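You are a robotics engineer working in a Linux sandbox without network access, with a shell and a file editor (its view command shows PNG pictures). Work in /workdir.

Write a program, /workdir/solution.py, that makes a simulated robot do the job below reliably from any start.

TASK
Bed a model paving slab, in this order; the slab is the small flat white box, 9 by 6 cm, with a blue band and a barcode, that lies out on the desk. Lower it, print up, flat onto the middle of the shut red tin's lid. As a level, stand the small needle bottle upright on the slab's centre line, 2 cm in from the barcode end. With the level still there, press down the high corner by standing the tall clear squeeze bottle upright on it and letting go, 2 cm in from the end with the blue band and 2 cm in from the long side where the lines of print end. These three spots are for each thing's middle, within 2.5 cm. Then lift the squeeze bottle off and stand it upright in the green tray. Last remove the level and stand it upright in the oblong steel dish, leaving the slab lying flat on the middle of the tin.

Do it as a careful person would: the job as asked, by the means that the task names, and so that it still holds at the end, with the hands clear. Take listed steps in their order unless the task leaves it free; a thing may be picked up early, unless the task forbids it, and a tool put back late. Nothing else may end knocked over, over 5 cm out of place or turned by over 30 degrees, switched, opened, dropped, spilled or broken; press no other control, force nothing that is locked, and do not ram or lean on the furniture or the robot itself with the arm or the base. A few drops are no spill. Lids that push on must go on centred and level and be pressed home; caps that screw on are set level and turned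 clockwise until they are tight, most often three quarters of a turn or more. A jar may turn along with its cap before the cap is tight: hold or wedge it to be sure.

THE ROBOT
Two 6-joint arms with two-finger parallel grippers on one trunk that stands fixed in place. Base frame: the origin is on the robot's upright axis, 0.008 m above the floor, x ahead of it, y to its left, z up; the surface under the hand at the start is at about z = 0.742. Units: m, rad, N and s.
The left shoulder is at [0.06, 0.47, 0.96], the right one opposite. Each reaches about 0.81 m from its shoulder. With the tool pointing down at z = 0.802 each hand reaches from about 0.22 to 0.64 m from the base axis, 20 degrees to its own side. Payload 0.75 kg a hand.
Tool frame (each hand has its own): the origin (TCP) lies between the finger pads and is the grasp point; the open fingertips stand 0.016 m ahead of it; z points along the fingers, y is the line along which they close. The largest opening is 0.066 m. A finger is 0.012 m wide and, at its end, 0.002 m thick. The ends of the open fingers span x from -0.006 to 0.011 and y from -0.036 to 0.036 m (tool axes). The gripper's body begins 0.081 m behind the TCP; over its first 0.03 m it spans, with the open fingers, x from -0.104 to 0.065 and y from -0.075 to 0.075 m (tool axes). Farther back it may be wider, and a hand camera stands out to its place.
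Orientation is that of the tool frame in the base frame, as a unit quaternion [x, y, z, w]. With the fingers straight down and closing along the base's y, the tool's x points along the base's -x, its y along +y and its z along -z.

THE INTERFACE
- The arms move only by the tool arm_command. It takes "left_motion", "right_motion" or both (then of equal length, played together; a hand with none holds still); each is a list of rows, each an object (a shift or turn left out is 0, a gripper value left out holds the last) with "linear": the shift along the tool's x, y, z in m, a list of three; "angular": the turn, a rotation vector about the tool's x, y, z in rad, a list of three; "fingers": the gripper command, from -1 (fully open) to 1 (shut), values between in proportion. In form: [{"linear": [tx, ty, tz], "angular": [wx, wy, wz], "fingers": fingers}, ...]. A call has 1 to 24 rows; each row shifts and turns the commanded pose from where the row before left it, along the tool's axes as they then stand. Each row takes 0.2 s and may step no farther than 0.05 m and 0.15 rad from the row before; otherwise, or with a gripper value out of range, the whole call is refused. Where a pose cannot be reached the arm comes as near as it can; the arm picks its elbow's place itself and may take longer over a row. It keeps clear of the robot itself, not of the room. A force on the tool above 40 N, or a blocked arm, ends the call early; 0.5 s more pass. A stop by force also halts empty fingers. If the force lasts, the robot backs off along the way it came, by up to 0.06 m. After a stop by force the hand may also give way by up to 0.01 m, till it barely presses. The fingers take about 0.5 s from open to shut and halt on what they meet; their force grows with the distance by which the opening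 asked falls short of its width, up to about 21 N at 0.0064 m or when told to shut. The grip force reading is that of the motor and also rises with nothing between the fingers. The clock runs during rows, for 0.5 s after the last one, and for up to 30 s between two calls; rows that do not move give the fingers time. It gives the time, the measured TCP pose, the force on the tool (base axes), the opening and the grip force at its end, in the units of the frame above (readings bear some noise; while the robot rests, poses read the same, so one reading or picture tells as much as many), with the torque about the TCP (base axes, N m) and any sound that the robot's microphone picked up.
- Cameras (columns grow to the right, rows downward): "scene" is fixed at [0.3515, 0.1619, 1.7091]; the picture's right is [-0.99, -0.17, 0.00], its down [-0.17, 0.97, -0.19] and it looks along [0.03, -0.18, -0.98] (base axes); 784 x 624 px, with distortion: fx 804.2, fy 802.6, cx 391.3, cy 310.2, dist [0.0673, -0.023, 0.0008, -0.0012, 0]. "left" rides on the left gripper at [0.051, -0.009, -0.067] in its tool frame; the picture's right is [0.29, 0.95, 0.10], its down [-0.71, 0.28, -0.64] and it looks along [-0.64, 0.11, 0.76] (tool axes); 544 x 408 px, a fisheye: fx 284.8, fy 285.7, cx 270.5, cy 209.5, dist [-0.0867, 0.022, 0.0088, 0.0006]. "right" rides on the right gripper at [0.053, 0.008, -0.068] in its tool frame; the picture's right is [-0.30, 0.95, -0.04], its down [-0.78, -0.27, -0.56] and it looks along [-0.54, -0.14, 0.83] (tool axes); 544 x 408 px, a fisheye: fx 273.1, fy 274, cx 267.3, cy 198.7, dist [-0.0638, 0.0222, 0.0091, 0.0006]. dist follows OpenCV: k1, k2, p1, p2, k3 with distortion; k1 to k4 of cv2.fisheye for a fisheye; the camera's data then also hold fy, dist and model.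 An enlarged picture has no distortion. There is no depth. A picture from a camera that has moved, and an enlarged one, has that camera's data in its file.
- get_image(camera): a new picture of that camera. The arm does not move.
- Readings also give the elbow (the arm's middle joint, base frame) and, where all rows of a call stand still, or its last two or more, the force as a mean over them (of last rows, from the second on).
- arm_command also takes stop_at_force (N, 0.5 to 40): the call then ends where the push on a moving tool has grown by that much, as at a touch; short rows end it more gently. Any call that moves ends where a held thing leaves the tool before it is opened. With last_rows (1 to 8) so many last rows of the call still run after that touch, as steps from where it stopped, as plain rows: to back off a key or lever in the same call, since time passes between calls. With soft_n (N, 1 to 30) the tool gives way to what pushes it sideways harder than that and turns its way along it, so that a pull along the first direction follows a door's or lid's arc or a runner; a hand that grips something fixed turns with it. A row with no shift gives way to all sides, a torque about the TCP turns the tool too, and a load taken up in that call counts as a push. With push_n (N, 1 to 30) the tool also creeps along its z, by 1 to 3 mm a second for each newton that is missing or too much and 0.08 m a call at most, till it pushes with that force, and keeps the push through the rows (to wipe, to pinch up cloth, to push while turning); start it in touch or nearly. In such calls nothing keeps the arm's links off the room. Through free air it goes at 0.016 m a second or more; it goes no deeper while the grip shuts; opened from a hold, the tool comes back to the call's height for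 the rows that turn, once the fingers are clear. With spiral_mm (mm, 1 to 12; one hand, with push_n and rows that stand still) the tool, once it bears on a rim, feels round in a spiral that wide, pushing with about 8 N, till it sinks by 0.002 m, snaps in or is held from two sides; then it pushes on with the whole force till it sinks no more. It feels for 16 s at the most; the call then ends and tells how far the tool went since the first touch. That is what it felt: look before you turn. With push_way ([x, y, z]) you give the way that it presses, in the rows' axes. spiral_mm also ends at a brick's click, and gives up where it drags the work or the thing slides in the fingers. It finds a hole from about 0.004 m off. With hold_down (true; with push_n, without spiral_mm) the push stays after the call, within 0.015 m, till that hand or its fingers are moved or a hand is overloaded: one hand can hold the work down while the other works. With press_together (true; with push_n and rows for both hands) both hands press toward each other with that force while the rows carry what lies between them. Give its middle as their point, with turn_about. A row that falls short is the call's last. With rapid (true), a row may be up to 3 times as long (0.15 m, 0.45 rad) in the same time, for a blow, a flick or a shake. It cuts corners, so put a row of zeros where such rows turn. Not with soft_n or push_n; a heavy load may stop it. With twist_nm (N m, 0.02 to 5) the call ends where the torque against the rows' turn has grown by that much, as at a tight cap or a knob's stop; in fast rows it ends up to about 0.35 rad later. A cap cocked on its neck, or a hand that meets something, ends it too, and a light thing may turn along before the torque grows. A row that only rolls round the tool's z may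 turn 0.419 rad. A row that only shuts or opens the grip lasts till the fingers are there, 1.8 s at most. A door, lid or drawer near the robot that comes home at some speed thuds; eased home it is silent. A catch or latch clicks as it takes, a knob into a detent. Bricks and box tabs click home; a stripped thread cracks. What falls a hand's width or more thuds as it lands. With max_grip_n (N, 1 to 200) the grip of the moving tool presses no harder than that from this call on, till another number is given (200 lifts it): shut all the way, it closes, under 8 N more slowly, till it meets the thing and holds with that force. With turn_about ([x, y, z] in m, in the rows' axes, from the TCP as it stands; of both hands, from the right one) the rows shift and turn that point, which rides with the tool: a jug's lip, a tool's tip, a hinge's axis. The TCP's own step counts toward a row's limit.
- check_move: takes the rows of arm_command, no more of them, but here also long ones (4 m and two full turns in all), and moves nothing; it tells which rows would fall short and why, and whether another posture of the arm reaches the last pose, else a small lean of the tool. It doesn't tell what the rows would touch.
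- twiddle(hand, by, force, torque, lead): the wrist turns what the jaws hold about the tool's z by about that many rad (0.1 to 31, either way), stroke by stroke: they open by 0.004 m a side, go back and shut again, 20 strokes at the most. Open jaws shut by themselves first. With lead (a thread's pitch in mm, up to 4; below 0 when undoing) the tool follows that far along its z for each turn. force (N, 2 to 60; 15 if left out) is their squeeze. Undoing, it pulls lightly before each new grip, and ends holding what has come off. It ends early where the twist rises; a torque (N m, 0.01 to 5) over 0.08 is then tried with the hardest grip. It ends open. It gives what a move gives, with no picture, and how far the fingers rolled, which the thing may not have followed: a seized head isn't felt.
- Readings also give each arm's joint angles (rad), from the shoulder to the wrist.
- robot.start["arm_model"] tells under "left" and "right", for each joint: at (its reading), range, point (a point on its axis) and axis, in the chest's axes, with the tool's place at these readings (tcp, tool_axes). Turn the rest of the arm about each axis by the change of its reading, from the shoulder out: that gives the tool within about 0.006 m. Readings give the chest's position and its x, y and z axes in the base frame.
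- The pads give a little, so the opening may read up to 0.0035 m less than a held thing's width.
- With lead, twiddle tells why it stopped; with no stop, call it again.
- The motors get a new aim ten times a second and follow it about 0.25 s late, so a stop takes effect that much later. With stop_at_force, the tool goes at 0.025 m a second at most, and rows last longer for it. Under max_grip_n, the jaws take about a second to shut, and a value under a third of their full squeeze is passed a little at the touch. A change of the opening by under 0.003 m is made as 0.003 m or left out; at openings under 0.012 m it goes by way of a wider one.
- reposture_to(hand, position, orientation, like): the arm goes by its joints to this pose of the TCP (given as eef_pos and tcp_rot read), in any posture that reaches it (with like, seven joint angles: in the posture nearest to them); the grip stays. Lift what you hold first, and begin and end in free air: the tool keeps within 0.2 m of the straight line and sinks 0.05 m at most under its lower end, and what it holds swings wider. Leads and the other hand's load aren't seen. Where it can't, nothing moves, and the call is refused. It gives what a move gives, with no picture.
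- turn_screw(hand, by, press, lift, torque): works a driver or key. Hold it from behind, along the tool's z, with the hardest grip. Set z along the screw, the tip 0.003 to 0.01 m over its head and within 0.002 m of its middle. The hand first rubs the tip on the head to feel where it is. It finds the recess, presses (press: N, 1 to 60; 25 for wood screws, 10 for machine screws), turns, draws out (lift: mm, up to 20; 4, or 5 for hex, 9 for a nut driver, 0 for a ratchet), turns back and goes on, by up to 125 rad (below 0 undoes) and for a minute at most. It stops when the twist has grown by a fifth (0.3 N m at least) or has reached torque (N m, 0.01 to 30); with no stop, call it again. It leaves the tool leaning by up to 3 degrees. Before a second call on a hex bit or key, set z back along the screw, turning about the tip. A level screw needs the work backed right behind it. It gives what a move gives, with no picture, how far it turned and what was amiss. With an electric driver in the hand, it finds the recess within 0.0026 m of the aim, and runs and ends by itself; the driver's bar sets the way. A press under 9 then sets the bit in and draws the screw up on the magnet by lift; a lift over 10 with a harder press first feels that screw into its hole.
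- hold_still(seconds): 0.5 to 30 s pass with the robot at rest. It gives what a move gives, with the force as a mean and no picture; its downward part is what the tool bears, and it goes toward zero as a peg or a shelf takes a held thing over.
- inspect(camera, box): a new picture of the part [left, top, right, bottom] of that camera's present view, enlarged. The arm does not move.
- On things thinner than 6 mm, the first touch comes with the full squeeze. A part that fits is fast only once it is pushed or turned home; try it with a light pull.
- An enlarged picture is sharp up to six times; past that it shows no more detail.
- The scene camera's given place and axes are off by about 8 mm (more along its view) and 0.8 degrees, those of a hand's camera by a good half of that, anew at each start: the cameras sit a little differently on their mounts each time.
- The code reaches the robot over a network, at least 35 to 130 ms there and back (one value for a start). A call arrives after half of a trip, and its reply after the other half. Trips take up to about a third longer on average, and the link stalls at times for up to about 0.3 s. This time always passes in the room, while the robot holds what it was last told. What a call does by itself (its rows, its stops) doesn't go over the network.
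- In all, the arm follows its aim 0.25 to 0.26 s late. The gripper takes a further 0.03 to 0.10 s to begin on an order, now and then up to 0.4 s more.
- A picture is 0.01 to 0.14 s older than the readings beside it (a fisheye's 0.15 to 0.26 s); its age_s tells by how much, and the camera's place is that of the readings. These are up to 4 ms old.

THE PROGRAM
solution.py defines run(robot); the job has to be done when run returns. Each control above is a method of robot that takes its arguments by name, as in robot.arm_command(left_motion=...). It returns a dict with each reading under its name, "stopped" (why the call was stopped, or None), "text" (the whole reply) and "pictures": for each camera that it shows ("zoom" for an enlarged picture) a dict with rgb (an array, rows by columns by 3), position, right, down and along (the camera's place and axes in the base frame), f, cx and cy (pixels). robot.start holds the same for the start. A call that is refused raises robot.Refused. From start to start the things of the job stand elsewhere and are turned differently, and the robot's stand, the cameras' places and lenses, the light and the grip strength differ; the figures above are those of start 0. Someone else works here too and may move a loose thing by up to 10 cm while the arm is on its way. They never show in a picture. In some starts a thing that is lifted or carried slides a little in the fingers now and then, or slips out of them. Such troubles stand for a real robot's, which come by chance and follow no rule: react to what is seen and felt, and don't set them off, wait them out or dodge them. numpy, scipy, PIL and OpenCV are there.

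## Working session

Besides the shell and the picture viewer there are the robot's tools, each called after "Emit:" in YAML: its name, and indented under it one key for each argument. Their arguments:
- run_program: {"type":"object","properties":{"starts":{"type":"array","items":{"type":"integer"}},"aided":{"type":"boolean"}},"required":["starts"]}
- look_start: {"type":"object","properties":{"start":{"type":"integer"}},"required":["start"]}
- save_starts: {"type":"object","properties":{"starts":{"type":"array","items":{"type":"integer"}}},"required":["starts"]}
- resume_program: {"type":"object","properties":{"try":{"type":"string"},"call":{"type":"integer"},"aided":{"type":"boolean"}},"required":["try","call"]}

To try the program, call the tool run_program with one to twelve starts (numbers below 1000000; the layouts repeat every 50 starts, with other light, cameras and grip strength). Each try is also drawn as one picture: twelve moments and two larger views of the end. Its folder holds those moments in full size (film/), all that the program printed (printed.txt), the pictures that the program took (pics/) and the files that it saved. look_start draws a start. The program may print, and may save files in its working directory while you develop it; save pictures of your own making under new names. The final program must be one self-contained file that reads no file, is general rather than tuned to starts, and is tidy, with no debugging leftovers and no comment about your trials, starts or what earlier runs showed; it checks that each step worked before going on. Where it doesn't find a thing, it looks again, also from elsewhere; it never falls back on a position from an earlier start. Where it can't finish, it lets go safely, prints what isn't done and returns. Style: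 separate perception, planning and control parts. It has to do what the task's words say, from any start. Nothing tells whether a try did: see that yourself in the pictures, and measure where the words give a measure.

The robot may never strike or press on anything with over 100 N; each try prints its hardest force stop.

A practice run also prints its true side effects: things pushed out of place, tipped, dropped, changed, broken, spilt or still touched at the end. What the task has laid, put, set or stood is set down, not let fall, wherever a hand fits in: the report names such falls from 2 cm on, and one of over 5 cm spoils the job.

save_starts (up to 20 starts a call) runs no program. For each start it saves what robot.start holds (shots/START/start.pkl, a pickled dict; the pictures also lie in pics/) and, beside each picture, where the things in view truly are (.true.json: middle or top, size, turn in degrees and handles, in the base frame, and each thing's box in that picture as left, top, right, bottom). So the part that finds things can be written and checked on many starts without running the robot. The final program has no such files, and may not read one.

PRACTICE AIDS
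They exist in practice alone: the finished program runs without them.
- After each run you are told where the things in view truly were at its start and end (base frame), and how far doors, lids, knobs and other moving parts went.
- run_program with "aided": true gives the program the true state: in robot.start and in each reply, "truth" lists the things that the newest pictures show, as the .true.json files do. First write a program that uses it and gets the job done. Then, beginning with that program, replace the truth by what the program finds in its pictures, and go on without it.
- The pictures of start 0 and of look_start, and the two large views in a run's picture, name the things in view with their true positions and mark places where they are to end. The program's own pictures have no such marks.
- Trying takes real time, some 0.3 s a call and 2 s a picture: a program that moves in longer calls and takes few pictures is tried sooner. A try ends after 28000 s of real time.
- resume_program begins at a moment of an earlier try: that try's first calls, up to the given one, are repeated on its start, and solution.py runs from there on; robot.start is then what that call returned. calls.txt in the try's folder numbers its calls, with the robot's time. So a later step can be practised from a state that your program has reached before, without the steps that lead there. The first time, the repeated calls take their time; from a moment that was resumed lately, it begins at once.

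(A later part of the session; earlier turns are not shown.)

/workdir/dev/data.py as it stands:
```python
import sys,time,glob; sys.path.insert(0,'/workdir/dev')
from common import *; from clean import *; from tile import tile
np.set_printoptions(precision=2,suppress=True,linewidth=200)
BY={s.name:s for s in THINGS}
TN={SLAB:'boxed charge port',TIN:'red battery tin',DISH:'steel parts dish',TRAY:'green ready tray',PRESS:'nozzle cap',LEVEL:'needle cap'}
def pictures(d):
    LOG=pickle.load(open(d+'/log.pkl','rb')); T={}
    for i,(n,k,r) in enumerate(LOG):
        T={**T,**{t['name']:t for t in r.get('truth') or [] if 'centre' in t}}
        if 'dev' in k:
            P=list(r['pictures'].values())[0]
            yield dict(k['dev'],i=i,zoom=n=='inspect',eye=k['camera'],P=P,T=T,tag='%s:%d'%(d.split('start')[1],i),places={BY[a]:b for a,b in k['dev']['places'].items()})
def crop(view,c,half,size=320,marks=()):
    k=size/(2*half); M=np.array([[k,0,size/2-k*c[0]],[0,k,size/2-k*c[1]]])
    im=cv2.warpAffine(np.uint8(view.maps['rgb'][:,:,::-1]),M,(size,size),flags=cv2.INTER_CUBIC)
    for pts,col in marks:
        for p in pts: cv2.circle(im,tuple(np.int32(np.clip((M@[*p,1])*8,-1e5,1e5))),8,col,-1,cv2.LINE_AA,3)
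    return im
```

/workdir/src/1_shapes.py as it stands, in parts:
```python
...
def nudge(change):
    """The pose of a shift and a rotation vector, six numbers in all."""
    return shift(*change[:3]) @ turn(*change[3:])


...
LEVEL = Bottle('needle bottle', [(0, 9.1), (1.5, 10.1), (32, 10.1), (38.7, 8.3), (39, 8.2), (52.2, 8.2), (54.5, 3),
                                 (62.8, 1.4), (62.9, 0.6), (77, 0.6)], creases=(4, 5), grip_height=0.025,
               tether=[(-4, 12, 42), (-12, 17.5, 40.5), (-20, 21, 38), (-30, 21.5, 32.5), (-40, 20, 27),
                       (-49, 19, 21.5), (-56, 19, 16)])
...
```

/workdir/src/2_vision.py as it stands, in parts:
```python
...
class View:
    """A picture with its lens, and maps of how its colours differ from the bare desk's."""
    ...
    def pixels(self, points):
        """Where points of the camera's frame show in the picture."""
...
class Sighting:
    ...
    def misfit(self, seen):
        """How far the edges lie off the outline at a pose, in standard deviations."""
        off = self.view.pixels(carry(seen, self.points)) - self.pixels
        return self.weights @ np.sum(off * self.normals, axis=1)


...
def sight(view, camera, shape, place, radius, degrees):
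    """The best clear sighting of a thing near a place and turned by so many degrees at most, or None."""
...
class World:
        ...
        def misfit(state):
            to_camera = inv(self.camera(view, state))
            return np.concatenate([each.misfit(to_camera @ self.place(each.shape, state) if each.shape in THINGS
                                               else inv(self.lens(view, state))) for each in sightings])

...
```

Emit:
run_program:
  starts: [2,4,5,13,37,7,8,9]
  aided: true

```text
start 2: the program ran to its end; ended at 144 s after 71 calls; force stops 0; side effects: battery tin lid is still touched; picture: runs/011_start2/film.png
truly, at the start (base frame, m): boxed charge port middle [0.395, -0.027, 0.759], turned 78.0 degrees; red battery tin middle [0.497, 0.067, 0.769], turned -77.0 degrees; needle bottle middle [0.434, -0.24, 0.775], turned 81.0 degrees; squeeze bottle middle [0.494, 0.274, 0.794], turned 107.0 degrees; green ready tray top [0.64, 0.253, 0.752], turned 97.0 degrees; steel parts dish top [0.387, -0.123, 0.752], turned 94.0 degrees; needle cap middle [0.444, -0.217, 0.81], turned 81.0 degrees; steel parts dish middle [0.387, -0.123, 0.757], turned 94.0 degrees; nozzle cap middle [0.494, 0.274, 0.846], turned 107.0 degrees; battery tin lid middle [0.495, 0.067, 0.788], turned to -0.0 degrees (shut 0.0, open 100.0); black flex cable middle [0.624, -0.089, 0.767], turned 98.0 degrees; small parts bag middle [0.628, -0.088, 0.766], its own corners [[0.646, -0.131, 0.765], [0.657, -0.052, 0.765], [0.61, -0.046, 0.765], [0.598, -0.125, 0.765]], 100% lying open; large box lid middle [0.663, -0.291, 0.826], turned to 103.9 degrees (shut 0.0, open 104.0); tablet screen middle [0.674, -0.112, 0.763], turned 86.0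 degrees; earpiece speaker middle [0.684, -0.124, 0.767], turned 64.0 degrees; tablet housing middle [0.679, -0.114, 0.755], turned 86.0 degrees
truly, at the end (base frame, m): boxed charge port middle [0.492, -0.05, 0.759], turned 77.0 degrees; red battery tin middle [0.496, 0.068, 0.769], turned -78.0 degrees; needle bottle middle [0.434, -0.24, 0.775], turned 81.0 degrees; squeeze bottle middle [0.494, 0.274, 0.794], turned 107.0 degrees; green ready tray top [0.64, 0.253, 0.752], turned 97.0 degrees; steel parts dish top [0.387, -0.123, 0.752], turned 94.0 degrees; battery tin lid middle [0.494, 0.068, 0.788], turned to -0.0 degrees (shut 0.0, open 100.0); steel parts dish middle [0.387, -0.123, 0.757], turned 94.0 degrees; black flex cable middle [0.624, -0.089, 0.767], turned 98.0 degrees; small parts bag middle [0.628, -0.088, 0.766], its own corners [[0.646, -0.131, 0.765], [0.657, -0.052, 0.765], [0.61, -0.046, 0.765], [0.598, -0.125, 0.765]], 100% lying open; needle cap middle [0.444, -0.217, 0.81], turned 81.0 degrees; black desk speaker middle [0.637, 0.082, 0.782], turned 96.0 degrees; tablet screen middle [0.674, -0.112, 0.763], turned 86.0 degrees; tablet housing middle [0.679, -0.114, 0.755], turned 86.0 degrees; earpiece speaker middle [0.684, -0.124, 0.767], turned 64.0 degrees; white parts bag middle [0.699, -0.093, 0.766], its own corners [[0.708, -0.167, 0.765], [0.753, -0.043, 0.766], [0.689, -0.02, 0.765], [0.644, -0.144, 0.766]], 100% lying open
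truly, parts that move: battery tin lid turns from 0 (shut) to 100 (open) degrees: -0 at the start, -0 to -0 on the way, -0 at the end; large box lid turns from 0 (shut) to 104 (open) degrees: 103.9 at the start, 103.9 to 103.9 on the way, 103.9 at the end
the slab has moved
the fingers don't get down beside the slab
the fingers don't get down beside the slab
the fingers don't get down beside the slab
calls 72 clock 143.8 cpu 11

start 4: the program ran to its end; ended at 252 s after 141 calls; force stops 0; side effects: none; picture: runs/011_start4/film.png
truly, at the start (base frame, m): boxed charge port middle [0.448, -0.194, 0.758], turned 74.0 degrees; red battery tin middle [0.364, 0.024, 0.768], turned -7.0 degrees; needle bottle middle [0.43, -0.283, 0.774], turned 67.0 degrees; squeeze bottle middle [0.364, 0.229, 0.793], turned -43.0 degrees; green ready tray top [0.653, 0.16, 0.752], turned 80.0 degrees; steel parts dish top [0.346, -0.206, 0.751], turned 92.0 degrees; battery tin lid middle [0.364, 0.022, 0.787], turned to -0.0 degrees (shut 0.0, open 100.0); nozzle cap middle [0.364, 0.229, 0.846], turned -43.0 degrees; needle cap middle [0.445, -0.262, 0.809], turned 67.0 degrees; steel parts dish middle [0.346, -0.206, 0.756], turned 92.0 degrees; black desk speaker middle [0.629, -0.019, 0.78], turned 133.0 degrees; black flex cable middle [0.597, -0.186, 0.766], turned 95.0 degrees; small parts bag middle [0.6, -0.186, 0.765], its own corners [[0.616, -0.229, 0.765], [0.631, -0.151, 0.765], [0.584, -0.142, 0.764], [0.569, -0.22, 0.764]], 100% lying open; large box lid middle [0.626, -0.39, 0.826], turned to 103.9 degrees (shut 0.0, open 104.0); green ready tray middle [0.653, 0.16, 0.76], turned 80.0 degrees; tablet screen middle [0.646, -0.212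, 0.762], turned 83.0 degrees
truly, at the end (base frame, m): boxed charge port middle [0.366, 0.025, 0.796], turned 80.0 degrees; red battery tin middle [0.364, 0.024, 0.768], turned -7.0 degrees; needle bottle middle [0.401, -0.002, 0.828], turned 126.0 degrees; squeeze bottle middle [0.343, 0.038, 0.847], turned -43.0 degrees; green ready tray top [0.653, 0.16, 0.752], turned 80.0 degrees; steel parts dish top [0.346, -0.206, 0.751], turned 92.0 degrees; nozzle cap middle [0.343, 0.038, 0.899], turned -43.0 degrees; needle cap middle [0.391, 0.021, 0.863], turned 126.0 degrees; battery tin lid middle [0.364, 0.022, 0.787], turned to -0.0 degrees (shut 0.0, open 100.0); steel parts dish middle [0.346, -0.206, 0.756], turned 92.0 degrees; black desk speaker middle [0.629, -0.019, 0.78], turned 133.0 degrees; green ready tray middle [0.653, 0.16, 0.76], turned 80.0 degrees; black flex cable middle [0.597, -0.186, 0.766], turned 95.0 degrees; small parts bag middle [0.6, -0.186, 0.765], its own corners [[0.616, -0.229, 0.765], [0.631, -0.151, 0.765], [0.584, -0.142, 0.764], [0.569, -0.22, 0.764]], 100% lying open; tablet screen middle [0.646, -0.212, 0.762], turned 83.0 degrees; white parts bag middle [0.671, -0.194, 0.765], its own corners [[0.677, -0.268, 0.765], [0.728, -0.146, 0.765], [0.665, -0.12, 0.765], [0.614, -0.242, 0.765]], 100% lying open
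truly, parts that move: battery tin lid turns from 0 (shut) to 100 (open) degrees: -0 at the start, -0 to -0 on the way, -0 at the end; large box lid turns from 0 (shut) to 104 (open) degrees: 103.9 at the start, 103.9 to 103.9 on the way, 103.9 at the end; small box lid turns from 0 (shut) to 104 (open) degrees: 104 at the start, 104 to 104 on the way, 104 at the end
the hand's camera doesn't show the squeeze bottle
the hand's camera doesn't show the squeeze bottle
the hand's camera doesn't show the squeeze bottle
the hand's camera doesn't show the squeeze bottle
calls 142 clock 251.5 cpu 25

start 5: the program ran to its end; ended at 340 s after 169 calls; force stops 0; side effects: none; picture: runs/011_start5/film.png
truly, at the start (base frame, m): boxed charge port middle [0.413, -0.073, 0.753], turned 87.0 degrees; red battery tin middle [0.514, 0.041, 0.763], turned 39.0 degrees; needle bottle middle [0.466, -0.306, 0.769], turned 104.0 degrees; squeeze bottle middle [0.466, 0.211, 0.788], turned 87.0 degrees; green ready tray top [0.647, 0.185, 0.747], turned 69.0 degrees; steel parts dish top [0.382, -0.182, 0.746], turned 99.0 degrees; nozzle cap middle [0.466, 0.211, 0.84], turned 87.0 degrees; needle cap middle [0.466, -0.281, 0.804], turned 104.0 degrees; steel parts dish middle [0.382, -0.182, 0.751], turned 99.0 degrees; battery tin lid middle [0.515, 0.039, 0.782], turned to -0.0 degrees (shut 0.0, open 100.0); black flex cable middle [0.615, -0.146, 0.761], turned 97.0 degrees; large box lid middle [0.651, -0.348, 0.82], turned to 103.9 degrees (shut 0.0, open 104.0); small parts bag middle [0.619, -0.145, 0.76], its own corners [[0.636, -0.188, 0.76], [0.649, -0.109, 0.76], [0.601, -0.102, 0.76], [0.589, -0.181, 0.76]], 100% lying open; black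 desk speaker middle [0.639, 0.025, 0.779], turned 89.0 degrees; green ready tray middle [0.647, 0.185, 0.755], turned 69.0 degrees; small box lid middle [0.643, -0.442, 0.821], turned to 103.9 degrees (shut 0.0, open 104.0)
truly, at the end (base frame, m): boxed charge port middle [0.515, 0.039, 0.791], turned 87.0 degrees; red battery tin middle [0.514, 0.041, 0.763], turned 39.0 degrees; needle bottle middle [0.367, -0.164, 0.77], turned -29.0 degrees; squeeze bottle middle [0.622, 0.193, 0.79], turned 69.0 degrees; green ready tray top [0.647, 0.185, 0.747], turned 69.0 degrees; steel parts dish top [0.382, -0.182, 0.746], turned 99.0 degrees; needle cap middle [0.386, -0.181, 0.805], turned -29.0 degrees; steel parts dish middle [0.382, -0.182, 0.751], turned 99.0 degrees
truly, parts that move: battery tin lid turns from 0 (shut) to 100 (open) degrees: -0 at the start, -0 to -0 on the way, -0 at the end; large box lid turns from 0 (shut) to 104 (open) degrees: 103.9 at the start, 103.9 to 103.9 on the way, 103.9 at the end; small box lid turns from 0 (shut) to 104 (open) degrees: 103.9 at the start, 103.9 to 103.9 on the way, 103.9 at the end
Done.
calls 170 clock 339.1 cpu 25

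start 13: the program ran to its end; ended at 210 s after 104 calls; force stops 0; side effects: none; picture: runs/011_start13/film.png
truly, at the start (base frame, m): boxed charge port middle [0.57, 0.704, 0.767], turned 146.0 degrees; red battery tin middle [0.358, 0.763, 0.777], turned 71.0 degrees; needle bottle middle [0.655, 0.669, 0.783], turned 139.0 degrees; squeeze bottle middle [0.218, 0.974, 0.802], turned 90.0 degrees; green ready tray top [0.417, 1.064, 0.761], turned 151.0 degrees; steel parts dish top [0.523, 0.616, 0.76], turned 149.0 degrees; nozzle cap middle [0.218, 0.974, 0.855], turned 90.0 degrees; battery tin lid middle [0.36, 0.762, 0.796], turned to -0.0 degrees (shut 0.0, open 100.0); green ready tray middle [0.417, 1.064, 0.769], turned 151.0 degrees
truly, at the end (base frame, m): boxed charge port middle [0.358, 0.765, 0.805], turned 146.0 degrees; red battery tin middle [0.358, 0.763, 0.777], turned 71.0 degrees; needle bottle middle [0.655, 0.669, 0.783], turned 139.0 degrees; squeeze bottle middle [0.218, 0.974, 0.802], turned 90.0 degrees; green ready tray top [0.417, 1.064, 0.761], turned 151.0 degrees; steel parts dish top [0.523, 0.616, 0.76], turned 149.0 degrees; needle cap middle [0.641, 0.69, 0.818], turned 139.0 degrees; steel parts dish middle [0.523, 0.616, 0.765], turned 149.0 degrees; black flex cable middle [0.654, 0.822, 0.775], turned 149.0 degrees; small parts bag middle [0.655, 0.826, 0.774], its own corners [[0.7, 0.813, 0.774], [0.645, 0.871, 0.774], [0.61, 0.838, 0.774], [0.665, 0.78, 0.774]], 100% lying open; tablet screen middle [0.703, 0.847, 0.771], turned 137.0 degrees; earpiece speaker middle [0.718, 0.847, 0.776], turned 115.0 degrees; large box lid middle [0.836, 0.727, 0.835], turned to 103.9 degrees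 (shut 0.0, open 104.0); tablet housing middle [0.707, 0.849, 0.764], turned 137.0 degrees; white parts bag middle [0.703, 0.878, 0.774], its own corners [[0.767, 0.839, 0.774], [0.698, 0.952, 0.774], [0.64, 0.917, 0.774], [0.709, 0.804, 0.774]], 100% lying open; small box lid middle [0.904, 0.663, 0.835], turned to 103.9 degrees (shut 0.0, open 104.0)
truly, parts that move: battery tin lid turns from 0 (shut) to 100 (open) degrees: -0 at the start, -0 to -0 on the way, -0 at the end; large box lid turns from 0 (shut) to 104 (open) degrees: 103.9 at the start, 103.9 to 103.9 on the way, 103.9 at the end; small box lid turns from 0 (shut) to 104 (open) degrees: 103.9 at the start, 103.9 to 103.9 on the way, 103.9 at the end
the hand's camera doesn't show the needle bottle
the hand's camera doesn't show the needle bottle
the hand's camera doesn't show the needle bottle
the hand's camera doesn't show the needle bottle
calls 105 clock 209.7 cpu 11

start 37: the program ran to its end; ended at 151 s after 84 calls; force stops 0; side effects: none; picture: runs/011_start37/film.png
truly, at the start (base frame, m): boxed charge port middle [0.404, -0.274, 0.758], turned 89.0 degrees; red battery tin middle [0.356, -0.035, 0.768], turned -17.0 degrees; needle bottle middle [0.405, -0.391, 0.774], turned 96.0 degrees; squeeze bottle middle [0.466, 0.079, 0.793], turned 98.0 degrees; green ready tray top [0.584, 0.149, 0.751], turned 76.0 degrees; steel parts dish top [0.299, -0.229, 0.751], turned 77.0 degrees; nozzle cap middle [0.466, 0.079, 0.845], turned 98.0 degrees; battery tin lid middle [0.355, -0.038, 0.787], turned to -0.0 degrees (shut 0.0, open 100.0); needle cap middle [0.408, -0.366, 0.809], turned 96.0 degrees; black desk speaker middle [0.562, -0.015, 0.806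], turned 120.0 degrees; steel parts dish middle [0.299, -0.229, 0.756], turned 77.0 degrees; large box lid middle [0.575, -0.39, 0.825], turned to 103.9 degrees (shut 0.0, open 104.0); green ready tray middle [0.584, 0.149, 0.76], turned 76.0 degrees; small box lid middle [0.565, -0.483, 0.826], turned to 103.9 degrees (shut 0.0, open 104.0); black flex cable middle [0.544, -0.187, 0.765], turned 96.0 degrees; small parts bag middle [0.547, -0.186, 0.764], its own corners [[0.564, -0.23, 0.764], [0.578, -0.151, 0.764], [0.53, -0.143, 0.764], [0.517, -0.221, 0.764]], 100% lying open
truly, at the end (base frame, m): boxed charge port middle [0.359, -0.03, 0.795], turned 89.0 degrees; red battery tin middle [0.356, -0.035, 0.768], turned -17.0 degrees; needle bottle middle [0.405, -0.391, 0.774], turned 96.0 degrees; squeeze bottle middle [0.466, 0.079, 0.793], turned 98.0 degrees; green ready tray top [0.584, 0.149, 0.751], turned 76.0 degrees; steel parts dish top [0.299, -0.229, 0.751], turned 77.0 degrees; needle cap middle [0.408, -0.366, 0.809], turned 96.0 degrees; large box lid middle [0.575, -0.39, 0.825], turned to 103.9 degrees (shut 0.0, open 104.0); small box lid middle [0.565, -0.483, 0.826], turned to 103.9 degrees (shut 0.0, open 104.0); steel parts dish middle [0.299, -0.229, 0.756], turned 77.0 degrees; sealed box of camera glasses middle [0.498, -0.557, 0.772], turned 84.0 degrees; black flex cable middle [0.544, -0.187, 0.765], turned 96.0 degrees; small parts bag middle [0.547, -0.186, 0.764], its own corners [[0.564, -0.23, 0.764], [0.578, -0.151, 0.764], [0.53, -0.143, 0.764], [0.517, -0.221, 0.764]], 100% lying open; cover plate middle [0.596, -0.503, 0.769], turned 119.0 degrees; shield plate middle [0.61, -0.481, 0.77], turned 44.0 degrees; earpiece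 speaker middle [0.602, -0.223, 0.766], turned 62.0 degrees
truly, parts that move: battery tin lid turns from 0 (shut) to 100 (open) degrees: -0 at the start, -0 to -0 on the way, -0 at the end; large box lid turns from 0 (shut) to 104 (open) degrees: 103.9 at the start, 103.9 to 103.9 on the way, 103.9 at the end; small box lid turns from 0 (shut) to 104 (open) degrees: 103.9 at the start, 103.9 to 103.9 on the way, 103.9 at the end
the hand's camera doesn't show the needle bottle
the hand's camera doesn't show the needle bottle
the hand's camera doesn't show the needle bottle
the hand's camera doesn't show the needle bottle
calls 85 clock 150.7 cpu 11

start 7: the program ran to its end; ended at 19 s after 26 calls; force stops 0; side effects: none; picture: runs/011_start7/film.png
truly, at the start (base frame, m): boxed charge port middle [0.482, -0.141, 0.756], turned 94.0 degrees; red battery tin middle [0.445, 0.09, 0.766], turned -82.0 degrees; needle bottle middle [0.441, -0.288, 0.772], turned 91.0 degrees; squeeze bottle middle [0.403, 0.204, 0.791], turned -88.0 degrees; green ready tray top [0.6, 0.234, 0.75], turned 94.0 degrees; steel parts dish top [0.383, -0.184, 0.749], turned 84.0 degrees; nozzle cap middle [0.403, 0.204, 0.843], turned -88.0 degrees; needle cap middle [0.446, -0.264, 0.807], turned 91.0 degrees; battery tin lid middle [0.443, 0.089, 0.785], turned to -0.0 degrees (shut 0.0, open 100.0); steel parts dish middle [0.383, -0.184, 0.754], turned 84.0 degrees; black desk speaker middle [0.624, 0.066, 0.805], turned 133.0 degrees; large box lid middle [0.689, -0.3, 0.824], turned to 103.9 degrees (shut 0.0, open 104.0); black flex cable middle [0.626, -0.105, 0.764], turned 105.0 degrees; small parts bag middle [0.629, -0.103, 0.763],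 its own corners [[0.652, -0.143, 0.763], [0.654, -0.064, 0.763], [0.606, -0.063, 0.763], [0.604, -0.143, 0.763]], 100% lying open
truly, at the end (base frame, m): boxed charge port middle [0.482, -0.141, 0.756], turned 94.0 degrees; red battery tin middle [0.445, 0.09, 0.766], turned -82.0 degrees; needle bottle middle [0.441, -0.288, 0.772], turned 91.0 degrees; squeeze bottle middle [0.403, 0.204, 0.791], turned -88.0 degrees; green ready tray top [0.6, 0.234, 0.75], turned 94.0 degrees; steel parts dish top [0.383, -0.184, 0.749], turned 84.0 degrees; nozzle cap middle [0.403, 0.204, 0.843], turned -88.0 degrees; steel parts dish middle [0.383, -0.184, 0.754], turned 84.0 degrees; needle cap middle [0.446, -0.264, 0.807], turned 91.0 degrees
truly, parts that move: battery tin lid turns from 0 (shut) to 100 (open) degrees: -0 at the start, -0 to -0 on the way, -0 at the end; large box lid turns from 0 (shut) to 104 (open) degrees: 103.9 at the start, 103.9 to 103.9 on the way, 103.9 at the end
no way to move the slab to its place
no way to move the slab to its place
no way to move the slab to its place
no way to move the slab to its place
calls 27 clock 8.8 cpu 9

start 8: the program ran to its end; ended at 61 s after 34 calls; force stops 0; side effects: boxed charge port is still touched; picture: runs/011_start8/film.png
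truly, at the start (base frame, m): boxed charge port middle [0.363, -0.126, 0.758], turned 92.0 degrees; red battery tin middle [0.382, 0.013, 0.768], turned 54.0 degrees; needle bottle middle [0.423, -0.291, 0.774], turned 82.0 degrees; squeeze bottle middle [0.451, 0.237, 0.793], turned 17.0 degrees; green ready tray top [0.635, 0.146, 0.752], turned 101.0 degrees; steel parts dish top [0.355, -0.216, 0.751], turned 92.0 degrees; battery tin lid middle [0.384, 0.011, 0.787], turned to -0.0 degrees (shut 0.0, open 100.0); nozzle cap middle [0.451, 0.237, 0.846], turned 17.0 degrees; needle cap middle [0.432, -0.268, 0.809], turned 82.0 degrees; steel parts dish middle [0.355, -0.216, 0.756], turned 92.0 degrees; black desk speaker middle [0.636, -0.017, 0.781], turned 84.0 degrees; green ready tray middle [0.635, 0.146, 0.76], turned 101.0 degrees; black flex cable middle [0.605, -0.185, 0.766], turned 96.0 degrees; small parts bag middle [0.608, -0.184, 0.765], its own corners [[0.625, -0.228, 0.765], [0.639, -0.149, 0.765], [0.591, -0.14, 0.765], [0.577, -0.219, 0.765]], 100% lying open
truly, at the end (base frame, m): boxed charge port middle [0.382, 0.012, 0.833], turned 93.0 degrees; red battery tin middle [0.382, 0.013, 0.768], turned 54.0 degrees; needle bottle middle [0.423, -0.291, 0.774], turned 82.0 degrees; squeeze bottle middle [0.451, 0.237, 0.793], turned 17.0 degrees; green ready tray top [0.635, 0.146, 0.752], turned 101.0 degrees; steel parts dish top [0.355, -0.216, 0.751], turned 92.0 degrees; battery tin lid middle [0.384, 0.011, 0.787], turned to -0.0 degrees (shut 0.0, open 100.0); nozzle cap middle [0.451, 0.237, 0.846], turned 17.0 degrees; steel parts dish middle [0.355, -0.216, 0.756], turned 92.0 degrees; black desk speaker middle [0.636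, -0.017, 0.781], turned 84.0 degrees; needle cap middle [0.432, -0.268, 0.809], turned 82.0 degrees; green ready tray middle [0.635, 0.146, 0.76], turned 101.0 degrees; black flex cable middle [0.605, -0.185, 0.766], turned 96.0 degrees; small parts bag middle [0.608, -0.184, 0.765], its own corners [[0.625, -0.228, 0.765], [0.639, -0.149, 0.765], [0.591, -0.14, 0.765], [0.577, -0.219, 0.765]], 100% lying open; tablet screen middle [0.654, -0.209, 0.762], turned 84.0 degrees; tablet housing middle [0.658, -0.211, 0.755], turned 84.0 degrees
truly, parts that move: battery tin lid turns from 0 (shut) to 100 (open) degrees: -0 at the start, -0 to -0 on the way, -0 at the end; large box lid turns from 0 (shut) to 104 (open) degrees: 103.9 at the start, 103.9 to 103.9 on the way, 103.9 at the end
the hand's camera doesn't show the red tin
no way to set the slab down
no way to set the slab down
no way to set the slab down
calls 35 clock 61.0 cpu 9

start 9: the program ran to its end; ended at 15 s after 14 calls; force stops 0; side effects: none; picture: runs/011_start9/film.png
truly, at the start (base frame, m): boxed charge port middle [0.427, -0.102, 0.764], turned 75.0 degrees; red battery tin middle [0.378, 0.052, 0.774], turned 159.0 degrees; needle bottle middle [0.408, -0.23, 0.78], turned 85.0 degrees; squeeze bottle middle [0.442, 0.287, 0.799], turned 146.0 degrees; green ready tray top [0.571, 0.251, 0.758], turned 75.0 degrees; steel parts dish top [0.315, -0.129, 0.757], turned 84.0 degrees; nozzle cap middle [0.442, 0.287, 0.852], turned 146.0 degrees; battery tin lid middle [0.379, 0.054, 0.793], turned to -0.0 degrees (shut 0.0, open 100.0); needle cap middle [0.416, -0.207, 0.815], turned 85.0 degrees; steel parts dish middle [0.315, -0.129, 0.762], turned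 84.0 degrees; black desk speaker middle [0.566, 0.084, 0.789], turned 61.0 degrees; green ready tray middle [0.571, 0.251, 0.766], turned 75.0 degrees; black flex cable middle [0.55, -0.095, 0.772], turned 98.0 degrees; small parts bag middle [0.553, -0.094, 0.771], its own corners [[0.571, -0.137, 0.771], [0.583, -0.058, 0.771], [0.535, -0.051, 0.771], [0.524, -0.131, 0.771]], 100% lying open; large box lid middle [0.589, -0.297, 0.832], turned to 103.9 degrees (shut 0.0, open 104.0); tablet screen middle [0.6, -0.118, 0.768], turned 86.0 degrees
truly, at the end (base frame, m): boxed charge port middle [0.427, -0.102, 0.764], turned 75.0 degrees; red battery tin middle [0.378, 0.052, 0.774], turned 159.0 degrees; needle bottle middle [0.408, -0.23, 0.78], turned 85.0 degrees; squeeze bottle middle [0.442, 0.287, 0.799], turned 146.0 degrees; green ready tray top [0.571, 0.251, 0.758], turned 75.0 degrees; steel parts dish top [0.315, -0.129, 0.757], turned 84.0 degrees; steel parts dish middle [0.315, -0.129, 0.762], turned 84.0 degrees; needle cap middle [0.416, -0.207, 0.815], turned 85.0 degrees; nozzle cap middle [0.442, 0.287, 0.852], turned 146.0 degrees; battery tin lid middle [0.379, 0.054, 0.793], turned to -0.0 degrees (shut 0.0, open 100.0)
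truly, parts that move: battery tin lid turns from 0 (shut) to 100 (open) degrees: -0 at the start, -0 to -0 on the way, -0 at the end; large box lid turns from 0 (shut) to 104 (open) degrees: 103.9 at the start, 103.9 to 103.9 on the way, 103.9 at the end
                ~~~~~~~~~~~^^^^^^^^^^^^^^^^^
  File "solution.py", line 378, in sample
    values = cv2.remap(source, rows, None, cv2.INTER_LINEAR, borderMode=border, borderValue=1.0)
cv2.error: OpenCV(4.12.0) /io/opencv/modules/imgproc/src/imgwarp.cpp:1713: error: (-215:Assertion failed) dst.cols < SHRT_MAX && dst.rows < SHRT_MAX && src.cols < SHRT_MAX && src.rows < SHRT_MAX in function 'remap'


calls 15 clock 8.7 cpu 6
```

```bash
cd /workdir && for s in 4 13 37 8; do echo == $s; grep -m1 -B7 TROUBLE runs/011_start$s/trace.txt | grep -v " go " | cut -c1-150; done; echo == 9; head -12 runs/011_start9/trace.txt | cut -c1-120; echo == 2; dev/tr 11 2 0 36 'see' | tail -22; grep -H "[a-z][!?] " runs/011_start*/trace.txt | sed 's/runs.011_start//; s/.trace.txt//' | cut -c1-140
```

```text
== 4
110  196.3 survey missing [] desk 0.7511 red[0, -1] gre[0, -1] ste[-1, 0] sla[-1, -2] nee[0, -1] squ[-7, 3]
110  196.3 TAKE red[0, -1] gre[0, -1] ste[-1, 0] sla[-1, -2] nee[0, -1] squ[-7, 3]
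110  196.3 PLAN squeeze bottle left cost 0.2 ('lean 0', [-2.5, 2.5, 48.0], 'from', [336.6, 41.0, 38.0], 'to', [342.2, 38.5, 54.0])
110  196.3 PICK red[0, -1] gre[0, -1] ste[-1, 0] sla[-1, -2] nee[0, -1] squ[-7, 3]
113  205.2    see left red 1.00/0.84 gre 0.98/0.59 sla 0.97/0.53 squ? 0.75/1.00 S=8
114  205.2    see left squ? 0.85/1.00 S=0
114  205.2 TROUBLE the hand's camera doesn't show the squeeze bottle
== 13
 47   92.2 PICK red[0, -3] gre[4, -3] ste[-1, -5] squ[1, 0] nee[0, -6] sla[0, -3]
 50  103.0    see left ste 1.00/0.38 S=8
 51  103.0    see left nee 0.91/1.00 S=8
 52  106.0   fingers (0.046,) 0.0452 [619.9, 646.3, 131.6]
 53  108.8   reach miss [2.0, 0.3, -0.8] [-3.4, 3.5, -7.9] at [631.6, 662.6, 85.4]
 55  108.8 TROUBLE the hand's camera doesn't show the needle bottle
== 37
 44   81.4    see scene nee 0.75/1.00 S=12
 44   81.4 survey missing [] desk 0.7481 red[-7, 2] gre[-9, 6] ste[-6, 0] squ[-8, 4] nee[-4, 1] sla[-8, 3]
 44   81.4 TAKE red[-7, 2] gre[-9, 6] ste[-6, 0] squ[-8, 4] nee[-4, 1] sla[-8, 3]
 44   81.4 PLAN needle bottle right cost 0.4 ('lean 0', [0.9, -3.4, 29.0], 'from', [404.1, -365.4, 0.0], 'to', [376.3, -28.2, 54.0])
 44   81.4 PICK red[-7, 2] gre[-9, 6] ste[-6, 0] squ[-8, 4] nee[-4, 1] sla[-8, 3]
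 47   89.0    see right ste 1.00/0.53 S=4
 48   89.0 TROUBLE the hand's camera doesn't show the needle bottle
== 8
 29   51.0       TRUE boxed charge port [0.363, -0.125, 0.782] yaw 92.0 tilt 0
 29   51.0 PUT red[-11, 3] gre[-10, 3] ste[-11, 3] squ[-11, 4] nee[-11, 1]
 30   55.8       TRUE boxed charge port [0.382, 0.012, 0.833] yaw 93.0 tilt 0
 31   55.8   held ([-0.5, -0.2, 0.0], [-0.4, -0.3, -0.2])
 31   55.8    see right ste 1.00/0.46 S=13
 31   55.8 TROUBLE the hand's camera doesn't show the red tin
== 9
  1    4.5     go l err [1.9, -1.1, -0.9] q [6, 6, -1, 3, -3, 6] z 237.5
  2    8.7     go r err [0.7, 1.8, -2.1] q [-2, 8, 1, -2, -9, 0] z 236.4
  4    8.7    see scene red 0.91/1.00 S=-1
  4    8.7   ADOPT red tin [382.5, 53.3, 0.0] yaw 159
  5    8.7    see scene gre 1.00/0.97 S=1
  5    8.7   ADOPT green tray [570.1, 247.1, 0.0] yaw 75
  6    8.7    see scene sla 0.91/1.00 S=5
  6    8.7   ADOPT slab [408.4, -95.5, 0.0] yaw 75
  7    8.7    see scene ste 0.91/1.00 S=9
  7    8.7   ADOPT steel dish [303.8, -117.4, 0.0] yaw 84
  8    8.7    see scene squ? 0.98/1.00 S=0
 14    8.7 Traceback (most recent call last):
== 2
17 PICK red[-4,2] gre[-6,3] sla[-3,-1] ste[-2,-1] squ[-7,2] nee[-1,-1]
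19 go l err [-0.6,0.4,0.2] q [0,-1,1,-2,2,-2] z 124.5
21 fingers (0.066,) 0.066 [354.4,-18.2,123.6]
22 go l err [0.0,-0.3,1.1] q [1,4,-12,-8,14,9] z 78.4
22 reach miss [-0.4,-0.3,-1.0] [-2.9,7.2,1.8] at [371.5,-21.0,78.4]
24 TRUE boxed charge port [0.494,-0.044,0.759] yaw 77.0 tilt 0
24 go l err [0.5,-1.4,0.6] q [0,4,-10,-1,5,5] z 42.2
24 reach miss [-0.9,-1.3,-0.3] [0.8,-0.6,2.8] at [385.1,-24.3,42.2]
25 ADOPT slab [493.3,-40.7,0.0] yaw 77
25 TROUBLE the slab has moved
25 FREE_HANDS red[-2,4] gre[-3,5] sla[-1,3] ste[-1,2] squ[-4,5] nee[-1,2]
26 go l err [-0.9,0.1,-2.5] q [-1,4,0,-2,1,5] z 115.7
27 go l err [-0.3,-0.2,-5.9] q [0,8,4,-1,-3,2] z 234.1
28 go l err [0.9,1.1,-2.5] q [2,0,9,3,-7,4] z 236.5
31 survey missing [] desk 0.7494 red[-2,4] gre[-3,5] sla[-2,3] ste[-1,2] squ[-4,5] nee[-1,2]
31 TAKE red[-2,4] gre[-3,5] sla[-2,3] ste[-1,2] squ[-4,5] nee[-1,2]
31 PLAN slab left cost 9.9 ('lean 30',[-0.0,13.5,21.1],'from',[492.3,-40.7,0.0],'to',[494.5,71.2,38.0])
31 PICK red[-2,4] gre[-3,5] sla[-2,3] ste[-1,2] squ[-4,5] nee[-1,2]
33 go l err [0.4,-1.4,2.7] q [-3,1,-10,6,7,-2] z 119.1
35 fingers (0.066,) 0.066 [426.7,-27.2,119.3]
36 go l err [-0.0,-0.3,-0.1] q [0,-3,8,1,-10,-5] z 73.0
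36 reach miss [0.0,-0.3,0.1] [5.4,-3.0,-2.8] at [449.9,-31.7,73.0]
13: 13   24.8    see left gre? 0.89/0.49 ste 0.92/1.00 S=-1
13: 13   24.8    see left gre? 0.85/0.51 sla 0.83/1.00 S=-49
2: 13   23.2    see left red 0.96/0.93 gre? 0.95/0.50 sla 0.87/0.79 ste 1.00/1.00 S=27
2: 13   23.2    see left gre? 0.95/0.50 S=0
2: 45   91.3    see scene red 1.00/1.00 gre 1.00/1.00 sla! 0.95/1.00 ste 1.00/1.00 S=50
2: 60  124.1    see scene red 1.00/1.00 gre 1.00/1.00 sla! 0.96/1.00 ste 1.00/1.00 S=46
37: 15   29.4    see scene red 1.00/1.00 gre! 1.00/1.00 sla 0.94/1.00 ste 1.00/1.00 S=46
4: 13   23.1    see right red! 0.85/0.89 gre! 0.94/0.82 sla 0.89/1.00 ste 1.00/1.00 S=37
4: 15   28.0    see scene red! 1.00/1.00 gre 1.00/1.00 sla? 0.97/1.00 ste 1.00/1.00 S=33
4: 72  131.8    see scene sla? 0.96/1.00 nee 0.64/1.00 S=16
4: 80  148.3    see scene sla? 0.96/1.00 nee 0.67/1.00 S=13
4:103  196.3    see scene sla? 0.96/0.77 squ? 0.85/1.00 S=0
4:104  196.3    see scene sla? 0.97/0.77 nee 0.61/1.00 S=12
4:113  205.2    see left red 1.00/0.84 gre 0.98/0.59 sla 0.97/0.53 squ? 0.75/1.00 S=8
4:114  205.2    see left squ? 0.85/1.00 S=0
4:118  213.1    see scene sla? 0.96/0.78 squ 0.88/1.00 S=17
4:119  213.1    see scene sla? 0.94/0.78 nee 0.62/1.00 S=17
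4:122  221.0    see left red 1.00/0.84 gre 0.96/0.59 sla 0.93/0.52 squ? 0.77/1.00 S=2
4:123  221.0    see left squ? 0.84/1.00 S=0
4:127  228.9    see scene sla! 0.96/0.78 squ 0.87/1.00 S=34
4:128  228.9    see scene sla? 0.96/0.78 nee 0.67/1.00 S=16
4:131  236.3    see left red 1.00/0.84 gre 0.98/0.59 sla 0.93/0.52 squ? 0.78/1.00 S=-0
4:132  236.3    see left squ? 0.84/1.00 S=0
4:136  244.2    see scene sla? 0.98/0.77 squ 0.88/1.00 S=6
4:137  244.2    see scene sla? 0.98/0.78 nee 0.69/1.00 S=21
4:140  251.5    see left red 1.00/0.84 gre 0.98/0.59 sla? 0.86/0.59 squ? 0.78/1.00 S=-0
4:141  251.5    see left squ? 0.84/1.00 S=0
5: 13   23.0    see left red 0.97/0.80 gre! 0.98/0.70 sla 0.84/1.00 ste 1.00/1.00 S=28
5:144  284.6    see right red 0.91/0.58 sla 0.94/0.72 nee 0.71/1.00 squ? 0.73/0.68 S=24
7:  6    8.8    see scene sla? 0.96/1.00 S=0
7: 12    8.8    see scene red 1.00/1.00 gre 1.00/1.00 ste! 0.97/1.00 S=3
7: 15    8.8    see scene sla? 0.93/1.00 S=0
7: 20    8.8    see scene sla? 0.96/1.00 S=0
7: 25    8.8    see scene sla? 0.93/1.00 S=0
8: 13   23.6    see right red 0.97/1.00 gre? 0.80/0.46 sla 0.95/1.00 ste 1.00/1.00 S=43
8: 15   28.1    see scene red 0.99/1.00 gre 1.00/1.00 sla 0.96/1.00 ste! 0.99/1.00 S=30
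9:  8    8.7    see scene squ? 0.98/1.00 S=0
```

```bash
cd /workdir && export OMP_NUM_THREADS=1 && cat > dev/t_z.py <<'E'
from t_box import *
from scipy.optimize import least_squares
for s in sys.argv[2:]:
    n=0; o={False:[],True:[]}
    for p in pictures(f'runs/{sys.argv[1]}_start{s}'):
        if p['eye']!='scene': continue
        n+=not p['zoom']
        if n>1: break
        v=View(p['P'],'scene',shrink=1.3 if p['zoom'] else 1); cam=p['camera']
        for sh,pl in p['places'].items():
            if p['zoom'] and norm(v.pixels((inv(cam)@pl)[:3,3])-v.size/2)>70: continue
            if not p['zoom'] and sh is LEVEL: continue
            e=sight(v,cam,sh,pl,0.014,0)
            if not e: continue
            r=least_squares(lambda x:e.misfit(inv(cam)@pl@nudge([*x[:3],0,0,x[3]*isinstance(sh,Box)])),np.zeros(4),x_scale=1e-3,diff_step=None)
            C=inv(r.jac.T@r.jac+1e-6*np.eye(4))
            o[p['zoom']].append('%s %.0f±%.0f c%.0f/%.0f/%d'%(sh.name[:3],r.x[2]*1e3,np.sqrt(C[2,2])*1e3,2*r.cost,np.sum(e.misfit(e.seen)**2),len(e.points)))
    print(s,'wide',*o[False]); print(s,'zoom',*o[True])
E
python dev/t_z.py 011 2 4 5 13 37 7 8
```

```text
2 wide red -1±7 c8/8/76 gre -5±6 c17/17/76 sla 20±10 c32/35/101 ste 18±15 c13/14/76 squ 3±5 c103/96/121
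2 zoom red 3±3 c41/41/74 gre 9±4 c4/8/52 sla -6±3 c43/50/116 ste -1±9 c9/9/74 squ -3±1 c98/98/153 nee 16±3 c79/88/116
4 wide red -1±8 c23/22/76 gre -4±6 c18/18/76 sla 7±11 c152/123/112 ste 16±17 c16/17/76 squ 28±5 c177/158/129
4 zoom red 5±3 c16/17/70 gre 11±8 c13/16/43 sla -6±3 c51/60/110 ste 3±9 c10/10/73 squ -3±1 c107/109/156 nee 14±4 c101/106/109
5 wide red 3±8 c15/15/73 gre -6±7 c23/22/76 sla 8±12 c141/114/94 ste 19±17 c20/22/76 squ 14±6 c132/123/124
5 zoom red 3±3 c14/14/70 gre -5±8 c6/6/40 sla -8±4 c46/56/98 ste 2±9 c12/13/74 squ -3±1 c96/104/153 nee 9±4 c76/74/105
13 wide red -5±17 c46/45/75 gre -0±15 c71/65/74 sla -1±19 c138/121/103 ste 15±31 c8/8/76 squ 74±11 c113/107/123
13 zoom red 9±5 c12/18/70 gre 3±7 c9/12/71 sla 1±4 c31/29/113 ste -5±16 c7/8/71 squ -4±2 c111/117/164 nee 20±6 c81/79/111
37 wide red -1±8 c24/23/76 gre -3±6 c27/27/76 sla -1±10 c186/147/108 ste 33±16 c10/11/76 squ 6±5 c167/152/133
37 zoom red 5±3 c63/64/76 gre 2±7 c26/26/47 sla -5±3 c50/52/113 ste -1±10 c11/11/72 squ -3±1 c106/108/158 nee 12±3 c76/75/105
7 wide red -2±7 c10/10/76 gre -6±6 c21/21/76 ste 17±15 c20/21/74 squ 7±5 c59/55/122
7 zoom red 2±3 c8/9/70 gre 1±5 c8/10/57 ste 9±10 c27/30/67 ste 8±10 c24/23/67 squ -2±1 c86/89/154 nee 6±5 c102/100/116
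8 wide red 2±9 c19/19/75 gre -3±7 c20/21/76 sla 14±12 c106/90/111 ste 17±19 c9/10/75 squ 0±8 c183/169/134
8 zoom red 5±3 c40/41/73 gre -4±5 c7/8/47 sla -3±3 c35/39/114 ste 5±10 c12/13/73 squ -7±2 c107/115/156 nee 9±3 c96/98/121
```

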